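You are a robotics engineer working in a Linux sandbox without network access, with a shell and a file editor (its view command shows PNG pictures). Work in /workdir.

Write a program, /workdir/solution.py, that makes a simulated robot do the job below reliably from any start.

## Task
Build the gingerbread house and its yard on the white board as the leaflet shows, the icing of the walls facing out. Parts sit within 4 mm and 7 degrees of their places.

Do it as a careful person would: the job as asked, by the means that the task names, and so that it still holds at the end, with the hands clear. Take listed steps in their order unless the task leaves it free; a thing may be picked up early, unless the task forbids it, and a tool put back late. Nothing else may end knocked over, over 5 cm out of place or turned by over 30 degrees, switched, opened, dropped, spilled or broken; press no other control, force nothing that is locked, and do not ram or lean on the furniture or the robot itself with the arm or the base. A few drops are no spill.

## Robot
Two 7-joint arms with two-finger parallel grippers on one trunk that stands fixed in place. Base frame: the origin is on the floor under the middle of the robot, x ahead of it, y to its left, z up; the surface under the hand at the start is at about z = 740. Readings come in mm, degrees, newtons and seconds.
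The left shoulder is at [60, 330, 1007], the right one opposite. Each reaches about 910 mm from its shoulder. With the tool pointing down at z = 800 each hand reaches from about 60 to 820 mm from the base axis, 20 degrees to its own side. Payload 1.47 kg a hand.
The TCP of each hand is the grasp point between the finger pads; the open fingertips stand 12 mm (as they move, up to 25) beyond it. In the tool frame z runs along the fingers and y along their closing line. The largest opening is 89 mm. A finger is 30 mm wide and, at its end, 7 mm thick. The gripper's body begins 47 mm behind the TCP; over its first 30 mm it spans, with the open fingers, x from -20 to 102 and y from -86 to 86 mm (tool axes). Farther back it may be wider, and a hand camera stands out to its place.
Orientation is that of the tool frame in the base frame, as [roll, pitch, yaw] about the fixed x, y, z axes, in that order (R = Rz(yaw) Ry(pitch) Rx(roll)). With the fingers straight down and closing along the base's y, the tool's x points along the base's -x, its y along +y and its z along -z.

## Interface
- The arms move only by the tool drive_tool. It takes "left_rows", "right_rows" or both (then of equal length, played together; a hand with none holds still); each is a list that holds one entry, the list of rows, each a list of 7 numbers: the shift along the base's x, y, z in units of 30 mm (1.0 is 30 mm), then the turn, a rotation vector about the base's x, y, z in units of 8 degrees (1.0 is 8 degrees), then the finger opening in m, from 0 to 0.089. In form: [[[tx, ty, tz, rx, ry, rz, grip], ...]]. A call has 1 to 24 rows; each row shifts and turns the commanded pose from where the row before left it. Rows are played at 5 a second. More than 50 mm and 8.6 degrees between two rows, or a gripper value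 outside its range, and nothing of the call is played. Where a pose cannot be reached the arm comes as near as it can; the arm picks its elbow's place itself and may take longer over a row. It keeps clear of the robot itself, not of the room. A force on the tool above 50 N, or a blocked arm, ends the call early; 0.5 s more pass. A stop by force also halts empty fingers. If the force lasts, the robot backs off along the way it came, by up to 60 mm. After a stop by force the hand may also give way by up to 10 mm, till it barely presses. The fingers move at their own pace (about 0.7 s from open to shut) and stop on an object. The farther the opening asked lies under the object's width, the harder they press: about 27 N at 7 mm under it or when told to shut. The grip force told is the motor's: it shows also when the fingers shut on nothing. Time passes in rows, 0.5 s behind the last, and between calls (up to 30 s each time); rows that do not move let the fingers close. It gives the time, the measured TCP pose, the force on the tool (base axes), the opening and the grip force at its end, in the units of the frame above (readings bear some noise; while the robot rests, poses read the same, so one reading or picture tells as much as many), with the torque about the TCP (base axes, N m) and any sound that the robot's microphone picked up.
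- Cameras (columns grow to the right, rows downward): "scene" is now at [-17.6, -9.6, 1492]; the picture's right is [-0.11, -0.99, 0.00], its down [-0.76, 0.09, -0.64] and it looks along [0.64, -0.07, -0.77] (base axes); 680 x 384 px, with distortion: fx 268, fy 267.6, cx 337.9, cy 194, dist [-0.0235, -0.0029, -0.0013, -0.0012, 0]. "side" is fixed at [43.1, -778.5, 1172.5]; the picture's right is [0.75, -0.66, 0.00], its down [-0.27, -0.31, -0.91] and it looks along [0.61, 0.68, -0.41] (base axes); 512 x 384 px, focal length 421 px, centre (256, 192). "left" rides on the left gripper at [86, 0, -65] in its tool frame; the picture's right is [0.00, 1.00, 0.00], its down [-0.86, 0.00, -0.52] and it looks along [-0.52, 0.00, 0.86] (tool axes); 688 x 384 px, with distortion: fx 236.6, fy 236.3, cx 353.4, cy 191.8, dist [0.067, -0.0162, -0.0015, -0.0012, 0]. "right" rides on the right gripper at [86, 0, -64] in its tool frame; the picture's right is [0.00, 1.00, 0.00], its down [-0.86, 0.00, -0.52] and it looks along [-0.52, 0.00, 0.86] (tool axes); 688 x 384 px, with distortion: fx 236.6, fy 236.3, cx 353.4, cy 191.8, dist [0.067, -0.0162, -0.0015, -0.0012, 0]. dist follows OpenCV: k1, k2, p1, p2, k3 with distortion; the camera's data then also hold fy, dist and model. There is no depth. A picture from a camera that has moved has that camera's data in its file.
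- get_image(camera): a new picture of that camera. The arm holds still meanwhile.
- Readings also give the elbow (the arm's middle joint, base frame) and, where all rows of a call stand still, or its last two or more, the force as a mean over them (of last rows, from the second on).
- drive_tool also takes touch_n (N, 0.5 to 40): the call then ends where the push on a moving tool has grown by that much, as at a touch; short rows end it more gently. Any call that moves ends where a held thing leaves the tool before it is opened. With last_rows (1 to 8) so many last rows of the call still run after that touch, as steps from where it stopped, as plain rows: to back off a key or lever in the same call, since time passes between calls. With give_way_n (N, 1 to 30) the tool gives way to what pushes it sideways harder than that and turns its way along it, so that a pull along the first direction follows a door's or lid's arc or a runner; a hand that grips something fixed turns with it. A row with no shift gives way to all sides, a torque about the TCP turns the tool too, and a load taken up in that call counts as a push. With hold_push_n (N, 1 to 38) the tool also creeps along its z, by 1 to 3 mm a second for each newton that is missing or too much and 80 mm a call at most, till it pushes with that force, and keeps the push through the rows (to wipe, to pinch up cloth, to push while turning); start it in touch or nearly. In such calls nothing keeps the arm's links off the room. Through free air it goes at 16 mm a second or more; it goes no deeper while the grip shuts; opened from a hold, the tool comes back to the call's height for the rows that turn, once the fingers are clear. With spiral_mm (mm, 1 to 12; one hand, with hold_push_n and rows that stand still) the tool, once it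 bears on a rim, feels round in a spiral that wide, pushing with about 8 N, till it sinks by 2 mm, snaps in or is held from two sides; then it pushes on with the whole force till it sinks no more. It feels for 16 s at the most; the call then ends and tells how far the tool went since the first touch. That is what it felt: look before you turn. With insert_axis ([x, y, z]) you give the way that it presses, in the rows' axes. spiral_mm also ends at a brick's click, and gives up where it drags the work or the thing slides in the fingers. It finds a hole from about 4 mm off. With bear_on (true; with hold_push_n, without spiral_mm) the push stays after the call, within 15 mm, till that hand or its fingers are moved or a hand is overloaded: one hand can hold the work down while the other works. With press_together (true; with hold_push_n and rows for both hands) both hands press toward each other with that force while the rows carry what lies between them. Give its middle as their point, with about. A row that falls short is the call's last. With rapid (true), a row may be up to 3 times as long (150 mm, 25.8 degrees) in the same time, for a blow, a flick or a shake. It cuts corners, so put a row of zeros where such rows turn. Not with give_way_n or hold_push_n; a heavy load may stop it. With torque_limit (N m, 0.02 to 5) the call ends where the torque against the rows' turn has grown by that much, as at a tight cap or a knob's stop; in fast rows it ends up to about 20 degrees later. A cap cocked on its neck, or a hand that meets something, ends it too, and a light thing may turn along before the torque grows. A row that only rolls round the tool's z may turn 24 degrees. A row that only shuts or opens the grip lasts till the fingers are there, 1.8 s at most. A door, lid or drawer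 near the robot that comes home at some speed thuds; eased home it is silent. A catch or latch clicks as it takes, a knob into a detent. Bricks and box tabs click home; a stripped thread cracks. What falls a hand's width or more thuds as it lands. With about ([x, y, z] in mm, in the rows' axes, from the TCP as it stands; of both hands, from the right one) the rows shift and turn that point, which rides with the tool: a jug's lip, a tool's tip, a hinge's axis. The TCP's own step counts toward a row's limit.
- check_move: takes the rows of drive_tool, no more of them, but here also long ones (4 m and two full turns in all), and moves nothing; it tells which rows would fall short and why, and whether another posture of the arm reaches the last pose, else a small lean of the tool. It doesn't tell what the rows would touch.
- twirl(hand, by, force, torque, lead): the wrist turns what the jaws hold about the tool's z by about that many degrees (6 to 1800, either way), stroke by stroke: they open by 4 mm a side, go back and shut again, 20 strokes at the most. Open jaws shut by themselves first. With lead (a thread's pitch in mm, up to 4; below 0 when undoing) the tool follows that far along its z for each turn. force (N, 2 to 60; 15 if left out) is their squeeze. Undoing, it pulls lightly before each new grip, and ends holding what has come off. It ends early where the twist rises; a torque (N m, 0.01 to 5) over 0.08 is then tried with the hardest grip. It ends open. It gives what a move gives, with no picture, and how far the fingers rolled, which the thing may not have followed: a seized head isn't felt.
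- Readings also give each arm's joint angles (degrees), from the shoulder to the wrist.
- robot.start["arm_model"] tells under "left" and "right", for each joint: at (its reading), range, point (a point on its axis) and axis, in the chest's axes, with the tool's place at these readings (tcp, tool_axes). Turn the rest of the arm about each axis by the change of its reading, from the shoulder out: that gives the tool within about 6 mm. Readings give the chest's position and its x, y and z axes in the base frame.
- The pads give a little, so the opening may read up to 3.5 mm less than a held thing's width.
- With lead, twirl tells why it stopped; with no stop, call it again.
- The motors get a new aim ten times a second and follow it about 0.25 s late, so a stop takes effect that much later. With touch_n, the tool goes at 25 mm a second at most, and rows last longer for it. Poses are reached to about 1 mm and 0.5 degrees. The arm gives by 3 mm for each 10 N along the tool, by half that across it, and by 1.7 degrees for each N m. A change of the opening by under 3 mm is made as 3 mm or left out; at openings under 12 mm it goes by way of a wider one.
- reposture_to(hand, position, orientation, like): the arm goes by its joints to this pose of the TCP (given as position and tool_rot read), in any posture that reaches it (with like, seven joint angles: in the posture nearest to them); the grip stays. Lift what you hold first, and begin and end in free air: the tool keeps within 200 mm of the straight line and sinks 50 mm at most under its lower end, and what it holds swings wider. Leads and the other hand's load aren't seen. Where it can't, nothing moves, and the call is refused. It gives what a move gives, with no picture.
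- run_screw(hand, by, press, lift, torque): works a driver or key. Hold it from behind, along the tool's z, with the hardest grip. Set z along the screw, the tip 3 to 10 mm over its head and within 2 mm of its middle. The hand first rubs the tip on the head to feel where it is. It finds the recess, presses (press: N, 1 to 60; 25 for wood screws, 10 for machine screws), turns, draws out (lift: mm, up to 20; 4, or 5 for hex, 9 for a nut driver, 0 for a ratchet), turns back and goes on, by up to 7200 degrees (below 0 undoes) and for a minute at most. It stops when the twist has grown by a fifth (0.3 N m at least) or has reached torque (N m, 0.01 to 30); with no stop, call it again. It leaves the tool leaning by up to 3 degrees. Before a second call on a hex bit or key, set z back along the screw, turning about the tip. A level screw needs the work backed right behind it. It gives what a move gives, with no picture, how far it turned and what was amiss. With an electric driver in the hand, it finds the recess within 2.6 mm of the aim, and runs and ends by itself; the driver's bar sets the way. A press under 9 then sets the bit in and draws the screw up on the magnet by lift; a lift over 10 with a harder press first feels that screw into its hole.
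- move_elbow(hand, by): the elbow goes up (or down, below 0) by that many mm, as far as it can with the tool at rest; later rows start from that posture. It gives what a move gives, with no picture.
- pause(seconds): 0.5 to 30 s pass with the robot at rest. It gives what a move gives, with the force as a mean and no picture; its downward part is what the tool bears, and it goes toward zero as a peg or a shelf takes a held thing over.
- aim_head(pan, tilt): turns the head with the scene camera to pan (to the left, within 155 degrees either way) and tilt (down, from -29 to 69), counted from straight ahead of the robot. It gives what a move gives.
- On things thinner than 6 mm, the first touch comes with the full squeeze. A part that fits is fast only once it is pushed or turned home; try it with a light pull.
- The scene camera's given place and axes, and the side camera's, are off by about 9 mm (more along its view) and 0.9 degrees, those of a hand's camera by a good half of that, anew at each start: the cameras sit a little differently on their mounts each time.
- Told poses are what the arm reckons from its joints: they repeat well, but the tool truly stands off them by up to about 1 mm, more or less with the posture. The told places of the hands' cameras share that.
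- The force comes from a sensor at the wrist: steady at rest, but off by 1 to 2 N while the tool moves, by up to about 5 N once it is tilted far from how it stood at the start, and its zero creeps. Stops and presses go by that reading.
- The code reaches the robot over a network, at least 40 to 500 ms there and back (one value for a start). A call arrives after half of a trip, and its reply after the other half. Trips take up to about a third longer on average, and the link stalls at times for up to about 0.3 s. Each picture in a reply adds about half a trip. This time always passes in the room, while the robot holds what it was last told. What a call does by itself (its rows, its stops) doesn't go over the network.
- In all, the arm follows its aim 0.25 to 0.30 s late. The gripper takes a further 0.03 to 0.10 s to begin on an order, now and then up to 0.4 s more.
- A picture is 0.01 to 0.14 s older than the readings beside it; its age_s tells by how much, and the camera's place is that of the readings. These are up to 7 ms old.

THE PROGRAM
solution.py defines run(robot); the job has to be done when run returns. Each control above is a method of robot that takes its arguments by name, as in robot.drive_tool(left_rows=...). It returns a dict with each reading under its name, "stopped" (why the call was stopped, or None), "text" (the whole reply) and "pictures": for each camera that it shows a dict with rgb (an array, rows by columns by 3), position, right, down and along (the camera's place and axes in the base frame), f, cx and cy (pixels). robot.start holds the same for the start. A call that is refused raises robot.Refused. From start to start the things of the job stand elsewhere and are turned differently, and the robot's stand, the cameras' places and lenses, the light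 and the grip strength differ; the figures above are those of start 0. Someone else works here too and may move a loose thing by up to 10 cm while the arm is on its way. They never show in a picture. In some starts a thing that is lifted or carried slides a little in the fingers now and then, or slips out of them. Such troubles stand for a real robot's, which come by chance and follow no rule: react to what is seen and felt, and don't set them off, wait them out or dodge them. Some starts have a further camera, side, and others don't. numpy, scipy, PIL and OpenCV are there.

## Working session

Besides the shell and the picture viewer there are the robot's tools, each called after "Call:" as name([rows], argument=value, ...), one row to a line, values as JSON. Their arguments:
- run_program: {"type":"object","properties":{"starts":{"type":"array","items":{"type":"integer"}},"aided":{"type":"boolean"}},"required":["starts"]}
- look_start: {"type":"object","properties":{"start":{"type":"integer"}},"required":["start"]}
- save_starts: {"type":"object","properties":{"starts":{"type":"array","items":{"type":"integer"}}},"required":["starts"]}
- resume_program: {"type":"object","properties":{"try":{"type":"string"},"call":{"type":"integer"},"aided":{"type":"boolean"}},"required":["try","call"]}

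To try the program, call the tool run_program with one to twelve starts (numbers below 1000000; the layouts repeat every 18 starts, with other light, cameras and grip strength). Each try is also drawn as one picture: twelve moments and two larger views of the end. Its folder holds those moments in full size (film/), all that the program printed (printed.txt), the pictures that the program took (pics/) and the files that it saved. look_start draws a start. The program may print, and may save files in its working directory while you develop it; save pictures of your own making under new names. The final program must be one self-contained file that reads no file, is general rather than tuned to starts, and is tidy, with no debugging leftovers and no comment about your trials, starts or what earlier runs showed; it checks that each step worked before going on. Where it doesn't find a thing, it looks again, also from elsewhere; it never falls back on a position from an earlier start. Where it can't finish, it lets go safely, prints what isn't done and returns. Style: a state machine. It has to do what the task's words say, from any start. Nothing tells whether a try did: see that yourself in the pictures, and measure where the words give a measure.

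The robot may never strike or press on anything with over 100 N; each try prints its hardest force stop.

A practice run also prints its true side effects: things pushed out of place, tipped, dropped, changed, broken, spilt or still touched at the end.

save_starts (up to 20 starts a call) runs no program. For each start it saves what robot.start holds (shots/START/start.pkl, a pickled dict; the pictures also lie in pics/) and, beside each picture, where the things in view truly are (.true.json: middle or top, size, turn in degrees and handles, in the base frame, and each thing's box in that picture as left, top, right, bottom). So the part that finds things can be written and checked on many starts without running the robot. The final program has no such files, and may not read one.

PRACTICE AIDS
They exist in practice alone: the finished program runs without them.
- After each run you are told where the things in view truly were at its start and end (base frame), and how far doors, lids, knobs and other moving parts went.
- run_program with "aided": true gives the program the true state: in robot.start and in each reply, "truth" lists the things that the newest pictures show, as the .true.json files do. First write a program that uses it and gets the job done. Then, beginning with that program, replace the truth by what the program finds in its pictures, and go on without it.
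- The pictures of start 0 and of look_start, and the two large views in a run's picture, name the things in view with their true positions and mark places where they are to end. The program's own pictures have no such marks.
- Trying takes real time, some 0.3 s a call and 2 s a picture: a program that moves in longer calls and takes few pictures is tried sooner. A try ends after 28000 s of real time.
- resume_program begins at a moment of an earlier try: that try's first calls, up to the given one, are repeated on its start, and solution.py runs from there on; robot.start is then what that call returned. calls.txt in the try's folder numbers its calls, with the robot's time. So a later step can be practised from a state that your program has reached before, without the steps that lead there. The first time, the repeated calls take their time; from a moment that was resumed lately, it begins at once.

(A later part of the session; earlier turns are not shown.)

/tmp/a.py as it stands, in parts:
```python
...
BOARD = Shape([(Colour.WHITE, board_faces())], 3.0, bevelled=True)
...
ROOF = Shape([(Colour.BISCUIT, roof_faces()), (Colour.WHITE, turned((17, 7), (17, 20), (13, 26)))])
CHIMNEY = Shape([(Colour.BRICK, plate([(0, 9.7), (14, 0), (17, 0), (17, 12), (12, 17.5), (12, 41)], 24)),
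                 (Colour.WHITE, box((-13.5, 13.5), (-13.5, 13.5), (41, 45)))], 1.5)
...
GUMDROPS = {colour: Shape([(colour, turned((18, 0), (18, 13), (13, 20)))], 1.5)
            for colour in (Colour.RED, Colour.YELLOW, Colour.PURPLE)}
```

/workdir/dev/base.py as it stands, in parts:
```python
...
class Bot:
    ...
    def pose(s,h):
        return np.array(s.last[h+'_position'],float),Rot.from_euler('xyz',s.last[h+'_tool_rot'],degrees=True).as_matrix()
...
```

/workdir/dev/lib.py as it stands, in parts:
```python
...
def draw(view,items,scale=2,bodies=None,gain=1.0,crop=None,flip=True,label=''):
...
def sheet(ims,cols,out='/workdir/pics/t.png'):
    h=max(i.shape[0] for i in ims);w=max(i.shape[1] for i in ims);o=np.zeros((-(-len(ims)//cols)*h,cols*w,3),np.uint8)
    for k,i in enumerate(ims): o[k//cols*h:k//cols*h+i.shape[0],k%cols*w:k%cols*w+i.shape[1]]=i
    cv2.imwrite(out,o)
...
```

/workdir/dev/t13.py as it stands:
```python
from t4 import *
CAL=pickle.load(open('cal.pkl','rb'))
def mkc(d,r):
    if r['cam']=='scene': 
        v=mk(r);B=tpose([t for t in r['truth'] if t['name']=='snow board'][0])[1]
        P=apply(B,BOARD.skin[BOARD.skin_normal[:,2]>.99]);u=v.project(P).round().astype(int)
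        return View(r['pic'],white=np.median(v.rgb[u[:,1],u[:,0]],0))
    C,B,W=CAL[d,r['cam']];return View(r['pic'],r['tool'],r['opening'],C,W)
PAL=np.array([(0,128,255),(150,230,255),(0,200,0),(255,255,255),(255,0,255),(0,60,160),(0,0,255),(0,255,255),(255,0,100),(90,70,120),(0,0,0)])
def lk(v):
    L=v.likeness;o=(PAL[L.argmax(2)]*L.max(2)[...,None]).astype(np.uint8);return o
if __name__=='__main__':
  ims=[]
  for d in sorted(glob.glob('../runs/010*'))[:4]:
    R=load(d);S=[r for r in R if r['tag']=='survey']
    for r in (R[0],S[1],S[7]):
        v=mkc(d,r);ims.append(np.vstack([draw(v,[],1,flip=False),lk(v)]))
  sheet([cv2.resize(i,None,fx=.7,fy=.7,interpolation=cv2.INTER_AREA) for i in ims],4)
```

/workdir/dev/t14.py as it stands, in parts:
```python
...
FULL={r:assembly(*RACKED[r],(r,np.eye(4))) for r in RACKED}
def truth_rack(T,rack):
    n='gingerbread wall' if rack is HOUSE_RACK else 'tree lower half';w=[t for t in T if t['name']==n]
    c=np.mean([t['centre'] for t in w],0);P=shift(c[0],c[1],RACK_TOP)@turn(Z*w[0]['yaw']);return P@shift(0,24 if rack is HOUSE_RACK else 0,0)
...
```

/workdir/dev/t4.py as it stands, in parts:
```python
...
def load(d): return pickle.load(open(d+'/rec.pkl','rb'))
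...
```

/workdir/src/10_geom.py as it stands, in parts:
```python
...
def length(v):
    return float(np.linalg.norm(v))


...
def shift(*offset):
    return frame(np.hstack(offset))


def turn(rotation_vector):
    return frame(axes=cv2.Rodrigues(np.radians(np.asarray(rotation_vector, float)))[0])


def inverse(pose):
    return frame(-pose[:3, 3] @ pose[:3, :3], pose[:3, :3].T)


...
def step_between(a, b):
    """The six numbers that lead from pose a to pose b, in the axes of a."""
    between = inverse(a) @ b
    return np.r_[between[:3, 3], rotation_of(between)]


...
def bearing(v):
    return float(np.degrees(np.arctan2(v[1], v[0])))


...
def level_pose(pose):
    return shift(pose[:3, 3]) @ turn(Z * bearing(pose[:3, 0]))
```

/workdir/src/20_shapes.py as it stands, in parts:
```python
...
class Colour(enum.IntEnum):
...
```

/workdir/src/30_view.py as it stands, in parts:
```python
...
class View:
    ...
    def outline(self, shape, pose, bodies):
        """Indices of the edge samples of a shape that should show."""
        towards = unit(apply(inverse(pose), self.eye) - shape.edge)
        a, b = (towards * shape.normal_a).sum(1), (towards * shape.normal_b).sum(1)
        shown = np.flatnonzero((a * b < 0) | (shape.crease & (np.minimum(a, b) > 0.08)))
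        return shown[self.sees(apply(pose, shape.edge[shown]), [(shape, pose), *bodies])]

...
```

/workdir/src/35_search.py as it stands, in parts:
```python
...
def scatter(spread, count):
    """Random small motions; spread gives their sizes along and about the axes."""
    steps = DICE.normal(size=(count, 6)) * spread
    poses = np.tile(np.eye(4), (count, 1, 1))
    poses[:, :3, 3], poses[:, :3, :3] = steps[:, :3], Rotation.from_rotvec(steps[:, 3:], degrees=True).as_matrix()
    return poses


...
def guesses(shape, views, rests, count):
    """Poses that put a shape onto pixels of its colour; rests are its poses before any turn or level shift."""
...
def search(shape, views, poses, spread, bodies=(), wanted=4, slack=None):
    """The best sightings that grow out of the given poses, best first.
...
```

View /workdir/pics/t.png

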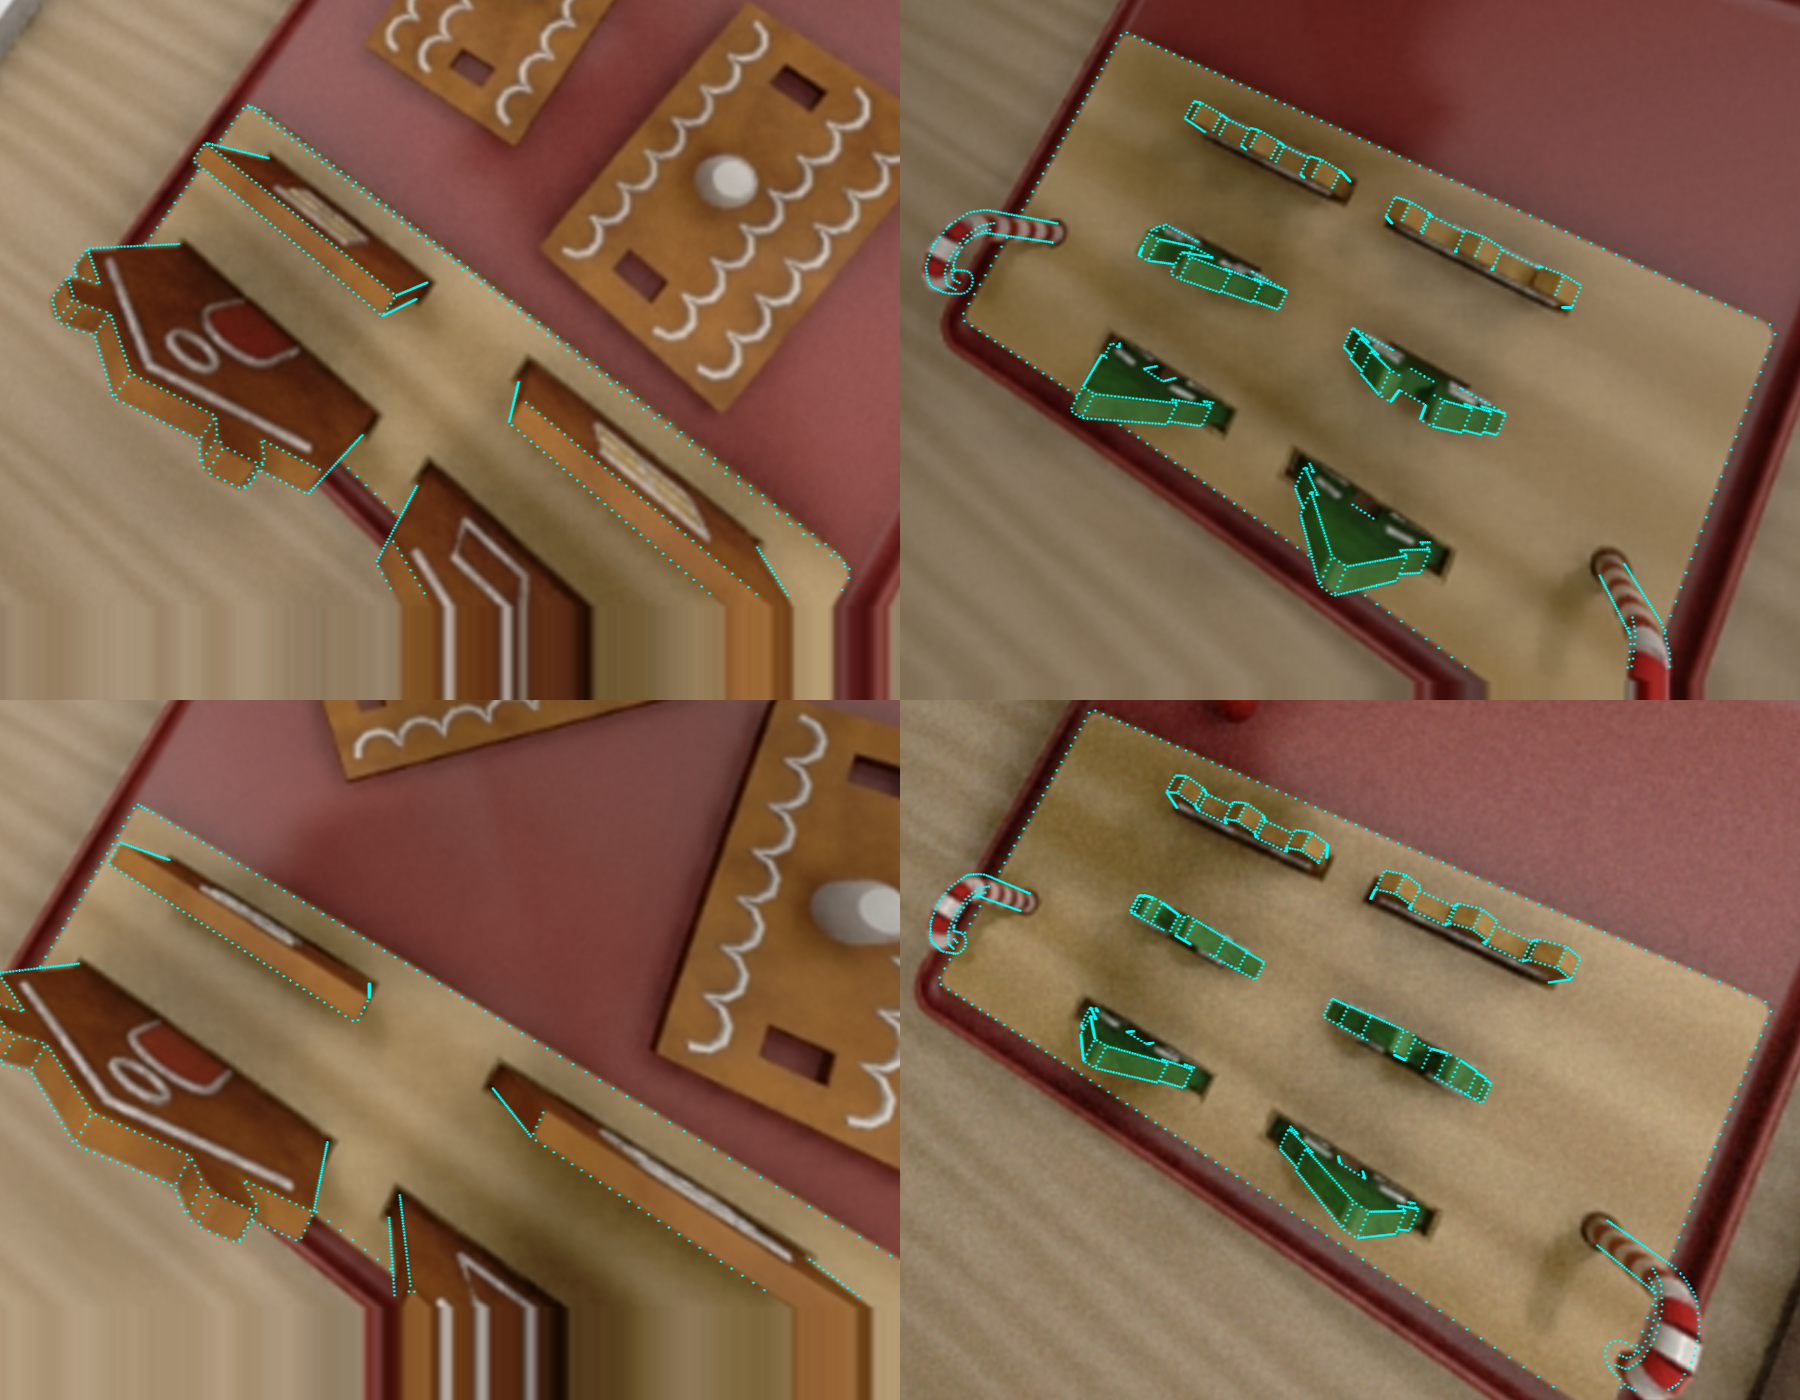

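```bash
cd /workdir/dev; cat > t15.py <<'E'
from t14 import *
ims=[]
def f2(s): return (int(s.pose[0,3]),int(s.pose[1,3]),round(s.support,2),round(float(s.colour),2),int(s.samples))
for d in sorted(glob.glob('../runs/010*'))+['../runs/009_start51']:
    R=load(d);v=mkc(d,R[0]);T=R[0]['truth'];B=CAL[d,'left'][1]
    # correct scene camera by board
    f=fit(BOARD,search(BOARD,[v],B@scatter((14,14,5,0,0,1),2000),(6,6,3,0,0,1),wanted=1)[0].pose,[v],(10,10,5,.5,.5,1))
    v.pose=B@inverse(f.pose)@v.pose
    racks={r:truth_rack(T,r) for r in RACKED};bodies=[(FULL[r],p) for r,p in racks.items()]+[(BOARD,B)]
    VL=[mkc(d,r) for r in R if r['tag']=='survey' and r['cam']=='left'];VR=[mkc(d,r) for r in R if r['tag']=='survey' and r['cam']=='right']
    print(d[-2:],[(t['name'][-4:],t['centre'][:2],t['yaw']) for t in T if t['name'][-4:] in('roof','mney')])
    for n,sh in (('roof',ROOF),('chim',CHIMNEY),('red',GUMDROPS[Colour.RED]),('yel',GUMDROPS[Colour.YELLOW]),('pur',GUMDROPS[Colour.PURPLE])):
        t=time.time();V=[v]+(VL if sh is ROOF else VR)
        P=guesses(sh,V,[shift(0,0,740),shift(0,0,745)],10000);S=search(sh,V,P,(5,5,2,0,0,8),bodies,slack=(3,3,3,1,1,3))
        print('   ',n,round(time.time()-t,1),[f2(s) for s in S[:3]],[round(bearing(s.pose[:3,0])) for s in S[:2]] if n in('roof','chim') else '')
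        best=max(V[1:],key=lambda w:len(w.outline(sh,S[0].pose,bodies))/length(w.eye-S[0].pose[:3,3]))
        ims.append(draw(best,[(sh,S[0].pose)],2 if sh is ROOF else 4,bodies=bodies,crop=(190,190)))
sheet(ims,10)
E
python t15.py
```

```text
36 [('roof', [608.0, 318.0], 75.0), ('roof', [561.0, 213.0], -98.0), ('mney', [461.0, -193.0], 134.0)]
    roof 4.1 [(607, 312, 0.84, 0.67, 1418), (562, 217, 0.84, 0.66, 1505), (610, 322, 0.72, 0.64, 1370)] [75, -98]
    chim 3.6 [(460, -191, 0.78, 0.82, 640), (460, -191, 0.78, 0.82, 640), (461, -192, 0.61, 0.74, 635)] [-47, 133]
    red 2.4 [(449, -476, 0.8, 0.46, 266), (449, -475, 0.79, 0.47, 270), (449, -476, 0.77, 0.46, 266)] 
    yel 2.1 [(815, -327, 0.77, 0.71, 142), (815, -327, 0.76, 0.71, 142), (815, -327, 0.71, 0.69, 142)] 
    pur 2.0 [(462, -241, 0.79, 0.73, 264), (462, -241, 0.79, 0.72, 263), (462, -240, 0.78, 0.71, 264)] 
37 [('roof', [542.0, 405.0], 93.0), ('roof', [500.0, 273.0], -138.0), ('mney', [417.0, -18.0], -1.0)]
    roof 3.4 [(505, 278, 0.83, 0.66, 1483), (543, 401, 0.82, 0.65, 1440), (497, 271, 0.72, 0.62, 1484)] [-138, 93]
    chim 3.1 [(417, -18, 0.75, 0.79, 397), (417, -18, 0.75, 0.79, 397), (414, -17, 0.57, 0.65, 371)] [0, -180]
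    red 2.4 [(518, -457, 0.76, 0.74, 273), (518, -457, 0.76, 0.74, 273), (518, -457, 0.76, 0.74, 273)] 
    yel 2.1 [(838, -346, 0.73, 0.67, 146), (838, -346, 0.73, 0.67, 146), (838, -346, 0.73, 0.67, 146)] 
    pur 1.9 [(401, -276, 0.78, 0.71, 200), (401, -276, 0.78, 0.68, 198), (401, -276, 0.77, 0.68, 200)] 
39 [('roof', [643.0, 455.0], 88.0), ('roof', [632.0, 315.0], -84.0), ('mney', [733.0, -520.0], 53.0)]
    roof 3.5 [(630, 320, 0.83, 0.64, 1402), (641, 449, 0.83, 0.63, 1370), (641, 460, 0.74, 0.6, 1410)] [-84, 88]
    chim 3.1 [(733, -520, 0.77, 0.82, 479), (733, -520, 0.77, 0.82, 479), (734, -519, 0.59, 0.71, 499)] [53, -127]
    red 2.3 [(551, 12, 0.81, 0.32, 211), (551, 12, 0.8, 0.33, 211), (551, 12, 0.81, 0.31, 211)] 
    yel 2.0 [(550, -448, 0.78, 0.76, 236), (550, -448, 0.78, 0.74, 236), (550, -448, 0.77, 0.76, 236)] 
    pur 2.3 [(866, -215, 0.78, 0.71, 136), (866, -215, 0.78, 0.7, 136), (866, -215, 0.79, 0.68, 136)] 
42 [('roof', [762.0, 499.0], 50.0), ('roof', [448.0, 301.0], -91.0), ('mney', [435.0, -236.0], -42.0)]
    roof 3.4 [(448, 307, 0.86, 0.62, 1400), (757, 494, 0.85, 0.6, 713), (448, 296, 0.77, 0.59, 1408)] [-91, 49]
    chim 3.2 [(434, -235, 0.74, 0.77, 853), (434, -235, 0.74, 0.77, 853), (436, -235, 0.56, 0.7, 870)] [-41, 139]
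    red 2.3 [(672, -158, 0.72, 0.36, 213), (672, -158, 0.72, 0.36, 213), (672, -157, 0.72, 0.35, 211)] 
    yel 2.2 [(428, -299, 0.82, 0.55, 250), (428, -299, 0.82, 0.54, 250), (428, -299, 0.81, 0.54, 247)] 
    pur 2.0 [(360, -40, 0.77, 0.68, 138), (360, -40, 0.77, 0.68, 138), (360, -40, 0.77, 0.67, 140)] 
43 [('roof', [538.0, 417.0], -63.0), ('roof', [595.0, 307.0], -63.0), ('mney', [489.0, -399.0], -146.0)]
    roof 3.5 [(591, 311, 0.81, 0.65, 1629), (533, 421, 0.82, 0.63, 1574), (539, 412, 0.71, 0.59, 1581)] [-63, -63]
    chim 3.4 [(488, -399, 0.8, 0.84, 852), (488, -399, 0.8, 0.84, 852), (488, -399, 0.67, 0.79, 826)] [-147, 33]
    red 2.3 [(743, -168, 0.74, 0.33, 145), (743, -169, 0.72, 0.35, 146), (743, -169, 0.73, 0.35, 146)] 
    yel 2.4 [(721, -283, 0.79, 0.7, 159), (721, -283, 0.78, 0.7, 157), (721, -283, 0.76, 0.7, 154)] 
    pur 2.3 [(724, -33, 0.71, 0.64, 103), (724, -34, 0.71, 0.64, 102), (724, -34, 0.7, 0.64, 103)] 
45 [('roof', [425.0, 283.0], -93.0), ('roof', [455.0, 126.0], -90.0), ('mney', [393.0, -570.0], 43.0)]
    roof 3.7 [(454, 129, 0.88, 0.68, 1706), (455, 130, 0.73, 0.68, 1686), (424, 275, 0.74, 0.62, 1521)] [-90, -90]
    chim 3.3 [(392, -569, 0.69, 0.82, 808), (392, -569, 0.69, 0.82, 808), (392, -567, 0.56, 0.75, 829)] [-138, 42]
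    red 2.3 [(608, -620, 0.64, 0.34, 124), (608, -619, 0.64, 0.34, 123), (608, -619, 0.64, 0.33, 123)] 
    yel 2.3 [(388, -307, 0.74, 0.49, 190), (388, -307, 0.74, 0.49, 190), (388, -307, 0.74, 0.47, 191)] 
    pur 2.3 [(302, -219, 0.67, 0.64, 200), (302, -219, 0.68, 0.62, 200), (302, -219, 0.68, 0.62, 201)] 
46 [('roof', [502.0, 332.0], -97.0), ('roof', [482.0, 236.0], 91.0), ('mney', [818.0, -329.0], -159.0)]
    roof 2.8 [(675, 315, 0.29, 0.24, 210), (689, 323, 0.09, 0.0, 130), (691, 327, 0.09, 0.0, 126)] [91, -94]
    chim 2.7 [(825, -335, 0.81, 0.61, 58), (816, -331, 0.81, 0.6, 58), (827, -335, 0.81, 0.59, 58)] [19, 20]
    red 2.2 [(531, -517, 0.75, 0.46, 259), (531, -517, 0.75, 0.44, 260), (531, -517, 0.75, 0.43, 258)] 
    yel 2.1 [(406, -553, 0.67, 0.78, 267), (406, -553, 0.67, 0.79, 266), (406, -554, 0.66, 0.78, 265)] 
    pur 2.1 [(644, -532, 0.74, 0.69, 125), (644, -532, 0.74, 0.67, 125), (644, -532, 0.74, 0.66, 125)] 
48 [('roof', [549.0, 453.0], -114.0), ('roof', [499.0, 340.0], -114.0), ('mney', [353.0, -251.0], -121.0)]
    roof 3.1 [(499, 345, 0.85, 0.64, 1449), (549, 459, 0.81, 0.63, 1511), (495, 335, 0.73, 0.6, 1455)] [-114, -114]
    chim 2.9 [(352, -250, 0.76, 0.82, 687), (352, -250, 0.76, 0.82, 687), (352, -251, 0.59, 0.74, 636)] [59, -121]
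    red 2.1 [(343, -433, 0.71, 0.39, 158), (343, -433, 0.7, 0.39, 157), (343, -433, 0.7, 0.39, 157)] 
    yel 2.0 [(557, -525, 0.77, 0.78, 243), (557, -525, 0.77, 0.78, 246), (557, -525, 0.76, 0.79, 243)] 
    pur 1.8 [(696, -344, 0.81, 0.75, 212), (696, -344, 0.81, 0.73, 213), (696, -344, 0.8, 0.73, 210)] 
49 [('roof', [594.0, 528.0], 97.0), ('roof', [551.0, 400.0], -90.0), ('mney', [430.0, 116.0], 173.0)]
    roof 3.1 [(594, 522, 0.81, 0.64, 1470), (550, 405, 0.81, 0.64, 1461), (592, 533, 0.71, 0.61, 1456)] [97, -90]
    chim 2.8 [(430, 116, 0.74, 0.82, 427), (430, 116, 0.74, 0.82, 427), (429, 121, 0.63, 0.74, 387)] [174, -6]
    red 2.1 [(761, -217, 0.77, 0.39, 243), (761, -217, 0.77, 0.37, 245), (761, -217, 0.77, 0.37, 243)] 
    yel 2.0 [(522, -478, 0.71, 0.79, 263), (522, -478, 0.71, 0.79, 263), (522, -478, 0.7, 0.78, 258)] 
    pur 2.0 [(412, 26, 0.72, 0.72, 199), (412, 26, 0.72, 0.7, 199), (412, 26, 0.71, 0.71, 199)] 
51 [('roof', [648.0, 473.0], 117.0), ('roof', [613.0, 356.0], -108.0), ('mney', [525.0, -9.0], 158.0)]
    roof 3.3 [(614, 361, 0.85, 0.65, 1558), (650, 468, 0.82, 0.65, 1393), (610, 350, 0.73, 0.6, 1563)] [-108, 117]
    chim 3.3 [(524, -10, 0.73, 0.77, 470), (524, -10, 0.73, 0.77, 470), (523, -9, 0.6, 0.7, 455)] [-20, 160]
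    red 2.5 [(613, -269, 0.73, 0.67, 324), (613, -269, 0.72, 0.67, 324), (613, -269, 0.72, 0.67, 322)] 
    yel 2.5 [(799, -515, 0.69, 0.65, 125), (799, -515, 0.7, 0.62, 127), (799, -515, 0.69, 0.63, 127)] 
    pur 2.5 [(587, -214, 0.79, 0.74, 300), (587, -214, 0.79, 0.74, 301), (587, -214, 0.79, 0.73, 300)] 
```

View /workdir/pics/t.png

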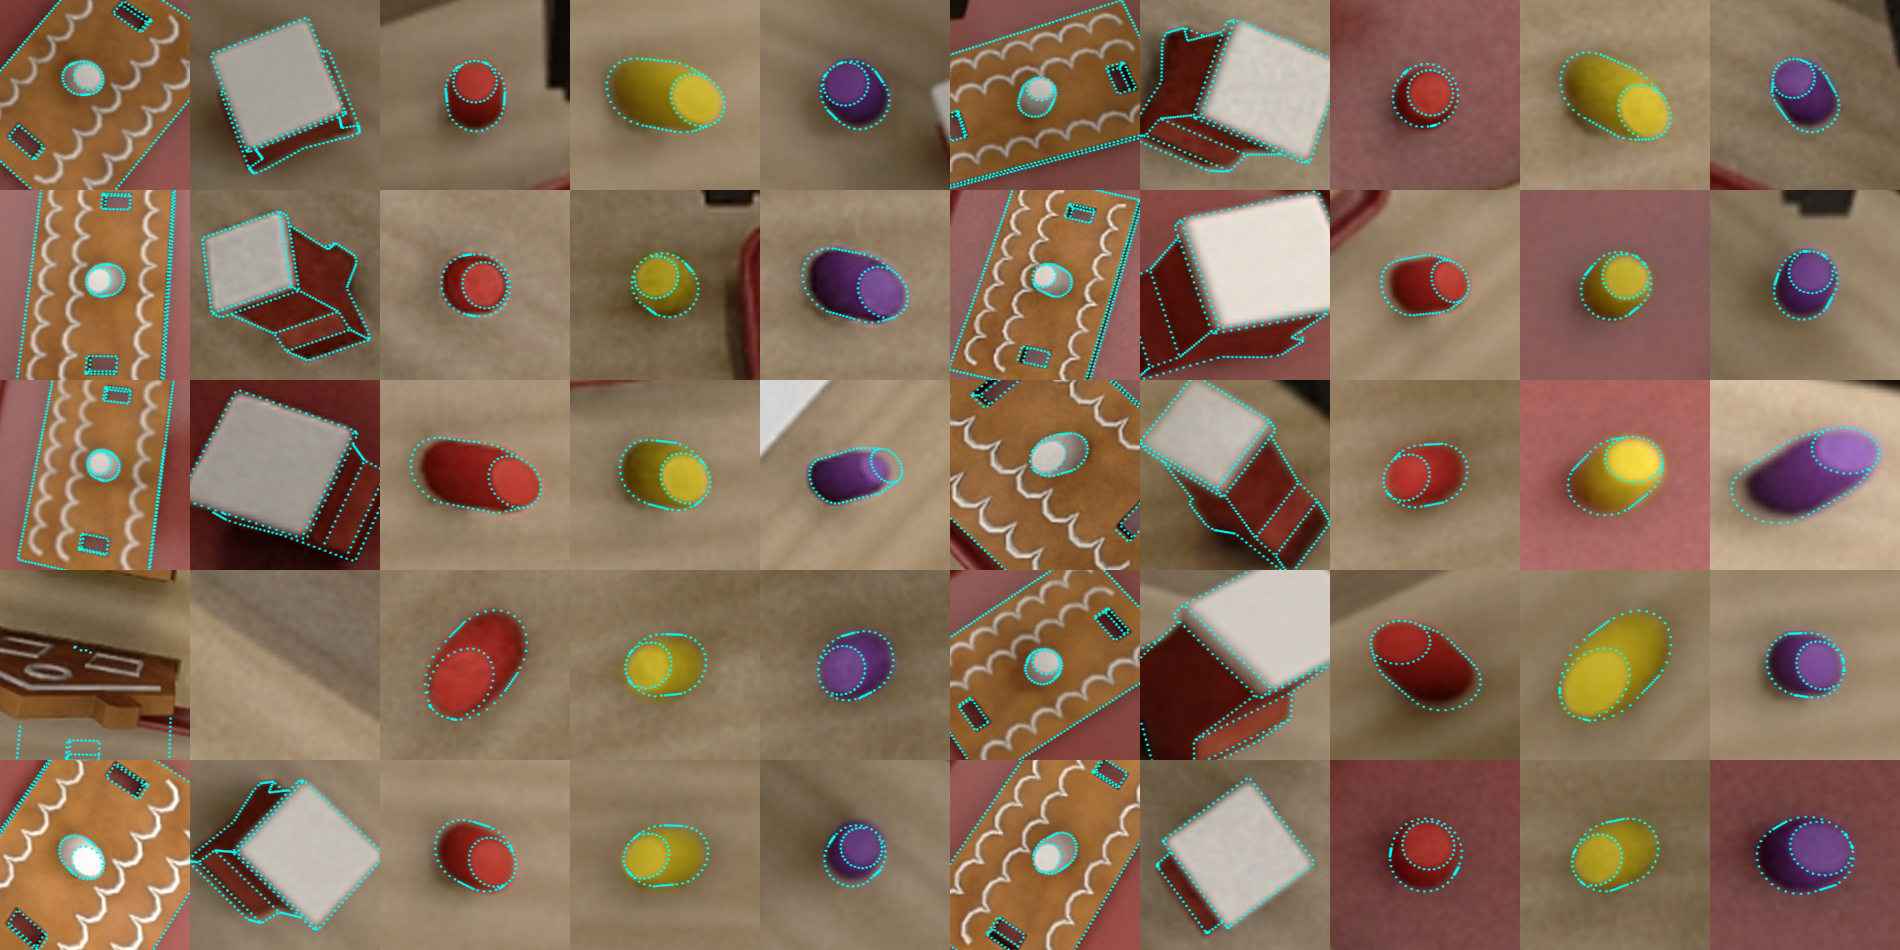

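```bash
cd /workdir; ls runs/007_start25 | head; head -c 2500 runs/007_start25/log.txt; cd dev; cat > t16.py <<'E'
from t14 import *
ims=[]
for d in sorted(glob.glob('../runs/010*'))+['../runs/009_start51']:
    R=load(d);v=mkc(d,R[0]);T=R[0]['truth'];B=CAL[d,'left'][1]
    f=fit(BOARD,search(BOARD,[v],B@scatter((14,14,5,0,0,1),2000),(6,6,3,0,0,1),wanted=1)[0].pose,[v],(10,10,5,.5,.5,1))
    v.pose=B@inverse(f.pose)@v.pose
    P=shift(B[0,3]+220,B[1,3],740)@turn(Z*-90)@scatter((60,40,0,0,0,10),8000)
    S=search(LEAFLET,[v],P,(12,12,0,0,0,4),slack=(10,10,1,5,.3,3))
    V=[v]+[mkc(d,r) for r in R if r['tag']=='survey']
    g=fit(LEAFLET,S[0].pose,V,(10,10,1,5,.3,3),reaches=(14,10,6,4,3))
    print(d[-2:],[(round(s.support,2),round(float(s.colour),2)) for s in S],S[0].pose[:3,3]-B[:3,3],step_between(level_pose(S[0].pose),S[0].pose)[3],round(bearing(S[0].pose[:3,0])),'|',g.pose[:3,3]-B[:3,3],step_between(level_pose(g.pose),g.pose)[3],round(g.support,2))
    ims.append(draw(v,[(LEAFLET,S[0].pose)],2,crop=(380,300),flip=False))
sheet(ims,5)
E
python t16.py
```

```text
calls.txt
film
film.png
log.txt
pics
printed.txt
solution.py
10.3 left go [692. 497. 940.] err [0.3 0.6 0.6] [-0.  -0.4  0. ] F [-0.4, -0.2, 0.4] op 23.9 0.0
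11.4 left go [692. 497. 888.] err [ 0.1  0.2 -0.3] [-0.1 -0.5  0.1] F [-0.4, -0.7, -0.1] op 23.9 0.0
12.6 left go [692. 497. 888.] err [-0.1  0.1 -0.1] [-0.1 -0.5  0.1] F [-0.3, -0.4, 0.2] op 23.9 0.0
14.3 left go [692. 497. 838.] err [-0.4  0.  -0.3] [-0.1 -0.5  0.1] F [-0.4, -0.4, 0.1] op 23.9 0.1
16.0 left go [692. 497. 838.] err [-0.3 -0.1 -0.1] [-0.1 -0.5  0.1] F [-0.4, -0.4, 0.1] op 6.3 23.8
17.7 left go [692. 497. 858.] err [-0.3  0.   0.1] [-0.1 -0.5  0.1] F [-0.5, -0.2, -0.8] op 6.3 24.0
19.9 left go [692. 497. 940.] err [-0.2  0.  -0.9] [-0.1 -0.5  0.1] F [-0.2, -0.3, -0.4] op 6.3 23.5
HELD window gable up [0.  0.1 0.2] 0 0 [692.0, 497.0, 904.0] [100.0, 7.0, 107.0]
24.6 left go [577. -12. 940.] err [-0.6  1.6  0.4] [-0.1 -0.5  0.1] F [-0.4, -0.1, -0.6] op 6.3 24.3
HELD window gable over [-0.1 -0.4  0.5] 0 0 [577.0, -10.0, 905.0] [100.0, 7.0, 107.0]
26.0 left go [577. -12. 880.] err [-0.2  1.1 -0.2] [-0.1 -0.5  0.1] F [-0.4, -0.1, -0.1] op 6.3 24.2
27.2 left go [577. -12. 940.] err [-0.5  0.9 -0.3] [ 0.  -0.4  0.1] F [-0.2, -0.3, -0.2] op 6.3 23.7
31.8 left go [692. 497. 940.] err [ 0.1 -0.6 -0.3] [-0.1 -0.5  0.1] F [-0.4, -0.2, -0.4] op 6.3 24.5
33.2 left go [692. 497. 863.] err [ 0.1 -0.7 -0.2] [-0.1 -0.5  0.1] F [-0.6, -0.1, -0.4] op 6.3 24.0
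HELD window gable back [-0.7  0.1  0.9] 0 0 [692.0, 497.0, 827.0] [100.0, 7.0, 107.0]
35.2 left go [692. 497. 838.] err [ 0.5 -0.5  0.2] [-0.1 -0.4  0.1] F [-0.4, -0.5, -0.4] op 6.3 23.6
36.7 left go [692. 497. 838.] err [ 0.6 -0.5  0.1] [-0.1 -0.5  0.1] F [-0.2, -0.5, 0.1] op 23.9 0.0
38.4 left go [692. 497. 940.] err [ 0.  -0.4 -0.2] [-0.1 -0.5  0.1] F [-0.3, 0.0, -0.2] op 23.9 0.1
41.5 left go [538. 417. 940.] err [ 0.1 -1.1 -0.1] [0.4 0.2 0. ] F [-0.8, -0.1, 0.2] op 35.9 0.1
43.1 left go [538. 417. 829.] err [-0.2 -0.8 -0.9] [ 0.3  0.1 -0.2] F [-0.7, -0.4, 0.0] op 35.9 0.0
44.2 left go [538. 417. 829.] err [ 0.3 -1.1  0. ] [ 0.4 -0.  -0.2] F [-0.9, -0.6, 0.0] op 35.9 0.2
45.9 left go [538. 417. 779.] err [ 0.6 -0.9  0.1] [ 0.3  0.  -0.2] F [0.0, -0.2, 0.1] op 35.9 0.0
47.4 left go [538. 417. 779.] err [ 0.7 -0.9  0.2] [ 0.3  0.  -0.2] F [0.1, 0.1, 0.0] op 16.4 23.8
49.2 left go [538. 417. 799.] err [ 0.5 -0.4 -0.5] [ 0.4 -0.  -0.2] F [-0.5, 0.2, -0.3] op 16.4 24.1
51.7 left go [538. 417. 940.] err [ 0.9 -0.2 -1.2] [ 0.3  0.  -0.2] F [-0.5, -0.5, -0.2] op 16.4 24.1
HELD gingerbread roof up [-0.9 -0.8 -0.4] 036 [(0.86, 0.88), (0.86, 0.88), (0.86, 0.88)] [237.05 -58.93 -18.37] -1.387845576163304 -91 | [230.29 -58.07 -13.93] -3.5625365970397413 0.89
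37 [(0.89, 0.88), (0.89, 0.88)] [200.27  35.25 -18.63] -2.374598668317847 -81 | [192.99  34.48 -14.24] -5.354658052133035 0.84
39 [(0.83, 0.9), (0.83, 0.9)] [179.51  42.48 -18.61] -2.8943812696100153 -91 | [176.7   42.66 -14.2 ] -4.158698400973327 0.8
42 [(0.85, 0.91)] [202.04 -39.72 -17.53] -2.498099636556162 -94 | [199.84 -39.74 -13.59] -4.432695221503726 0.82
43 [(0.85, 0.89), (0.85, 0.89)] [221.78 -62.09 -18.21] -2.7110563662404643 -89 | [219.17 -61.8  -14.51] -4.678183666620593 0.83
45 [(0.85, 0.9), (0.85, 0.9)] [188.29  11.22 -18.18] -2.800280293572911 -97 | [185.69  12.82 -13.4 ] -3.6830668941497433 0.82
46 [(0.85, 0.88), (0.85, 0.88)] [215.63  23.35 -18.79] -2.40060904746585 -89 | [212.78  24.23 -14.74] -4.257834653763447 0.75
48 [(0.85, 0.91), (0.85, 0.91)] [175.96 -15.8  -18.2 ] -2.7774992137873302 -92 | [173.18 -15.02 -14.34] -4.682733886279158 0.82
49 [(0.86, 0.89), (0.86, 0.89)] [206.72  28.   -18.8 ] -2.5579311650197623 -97 | [202.16  27.89 -15.58] -4.173926212597106 0.77
51 [(0.81, 0.92), (0.81, 0.92), (0.81, 0.92)] [187.48 -53.55 -18.52] -0.02245288629364256 -85 | [183.1  -51.43 -14.01] -4.577181296606244 0.82
```

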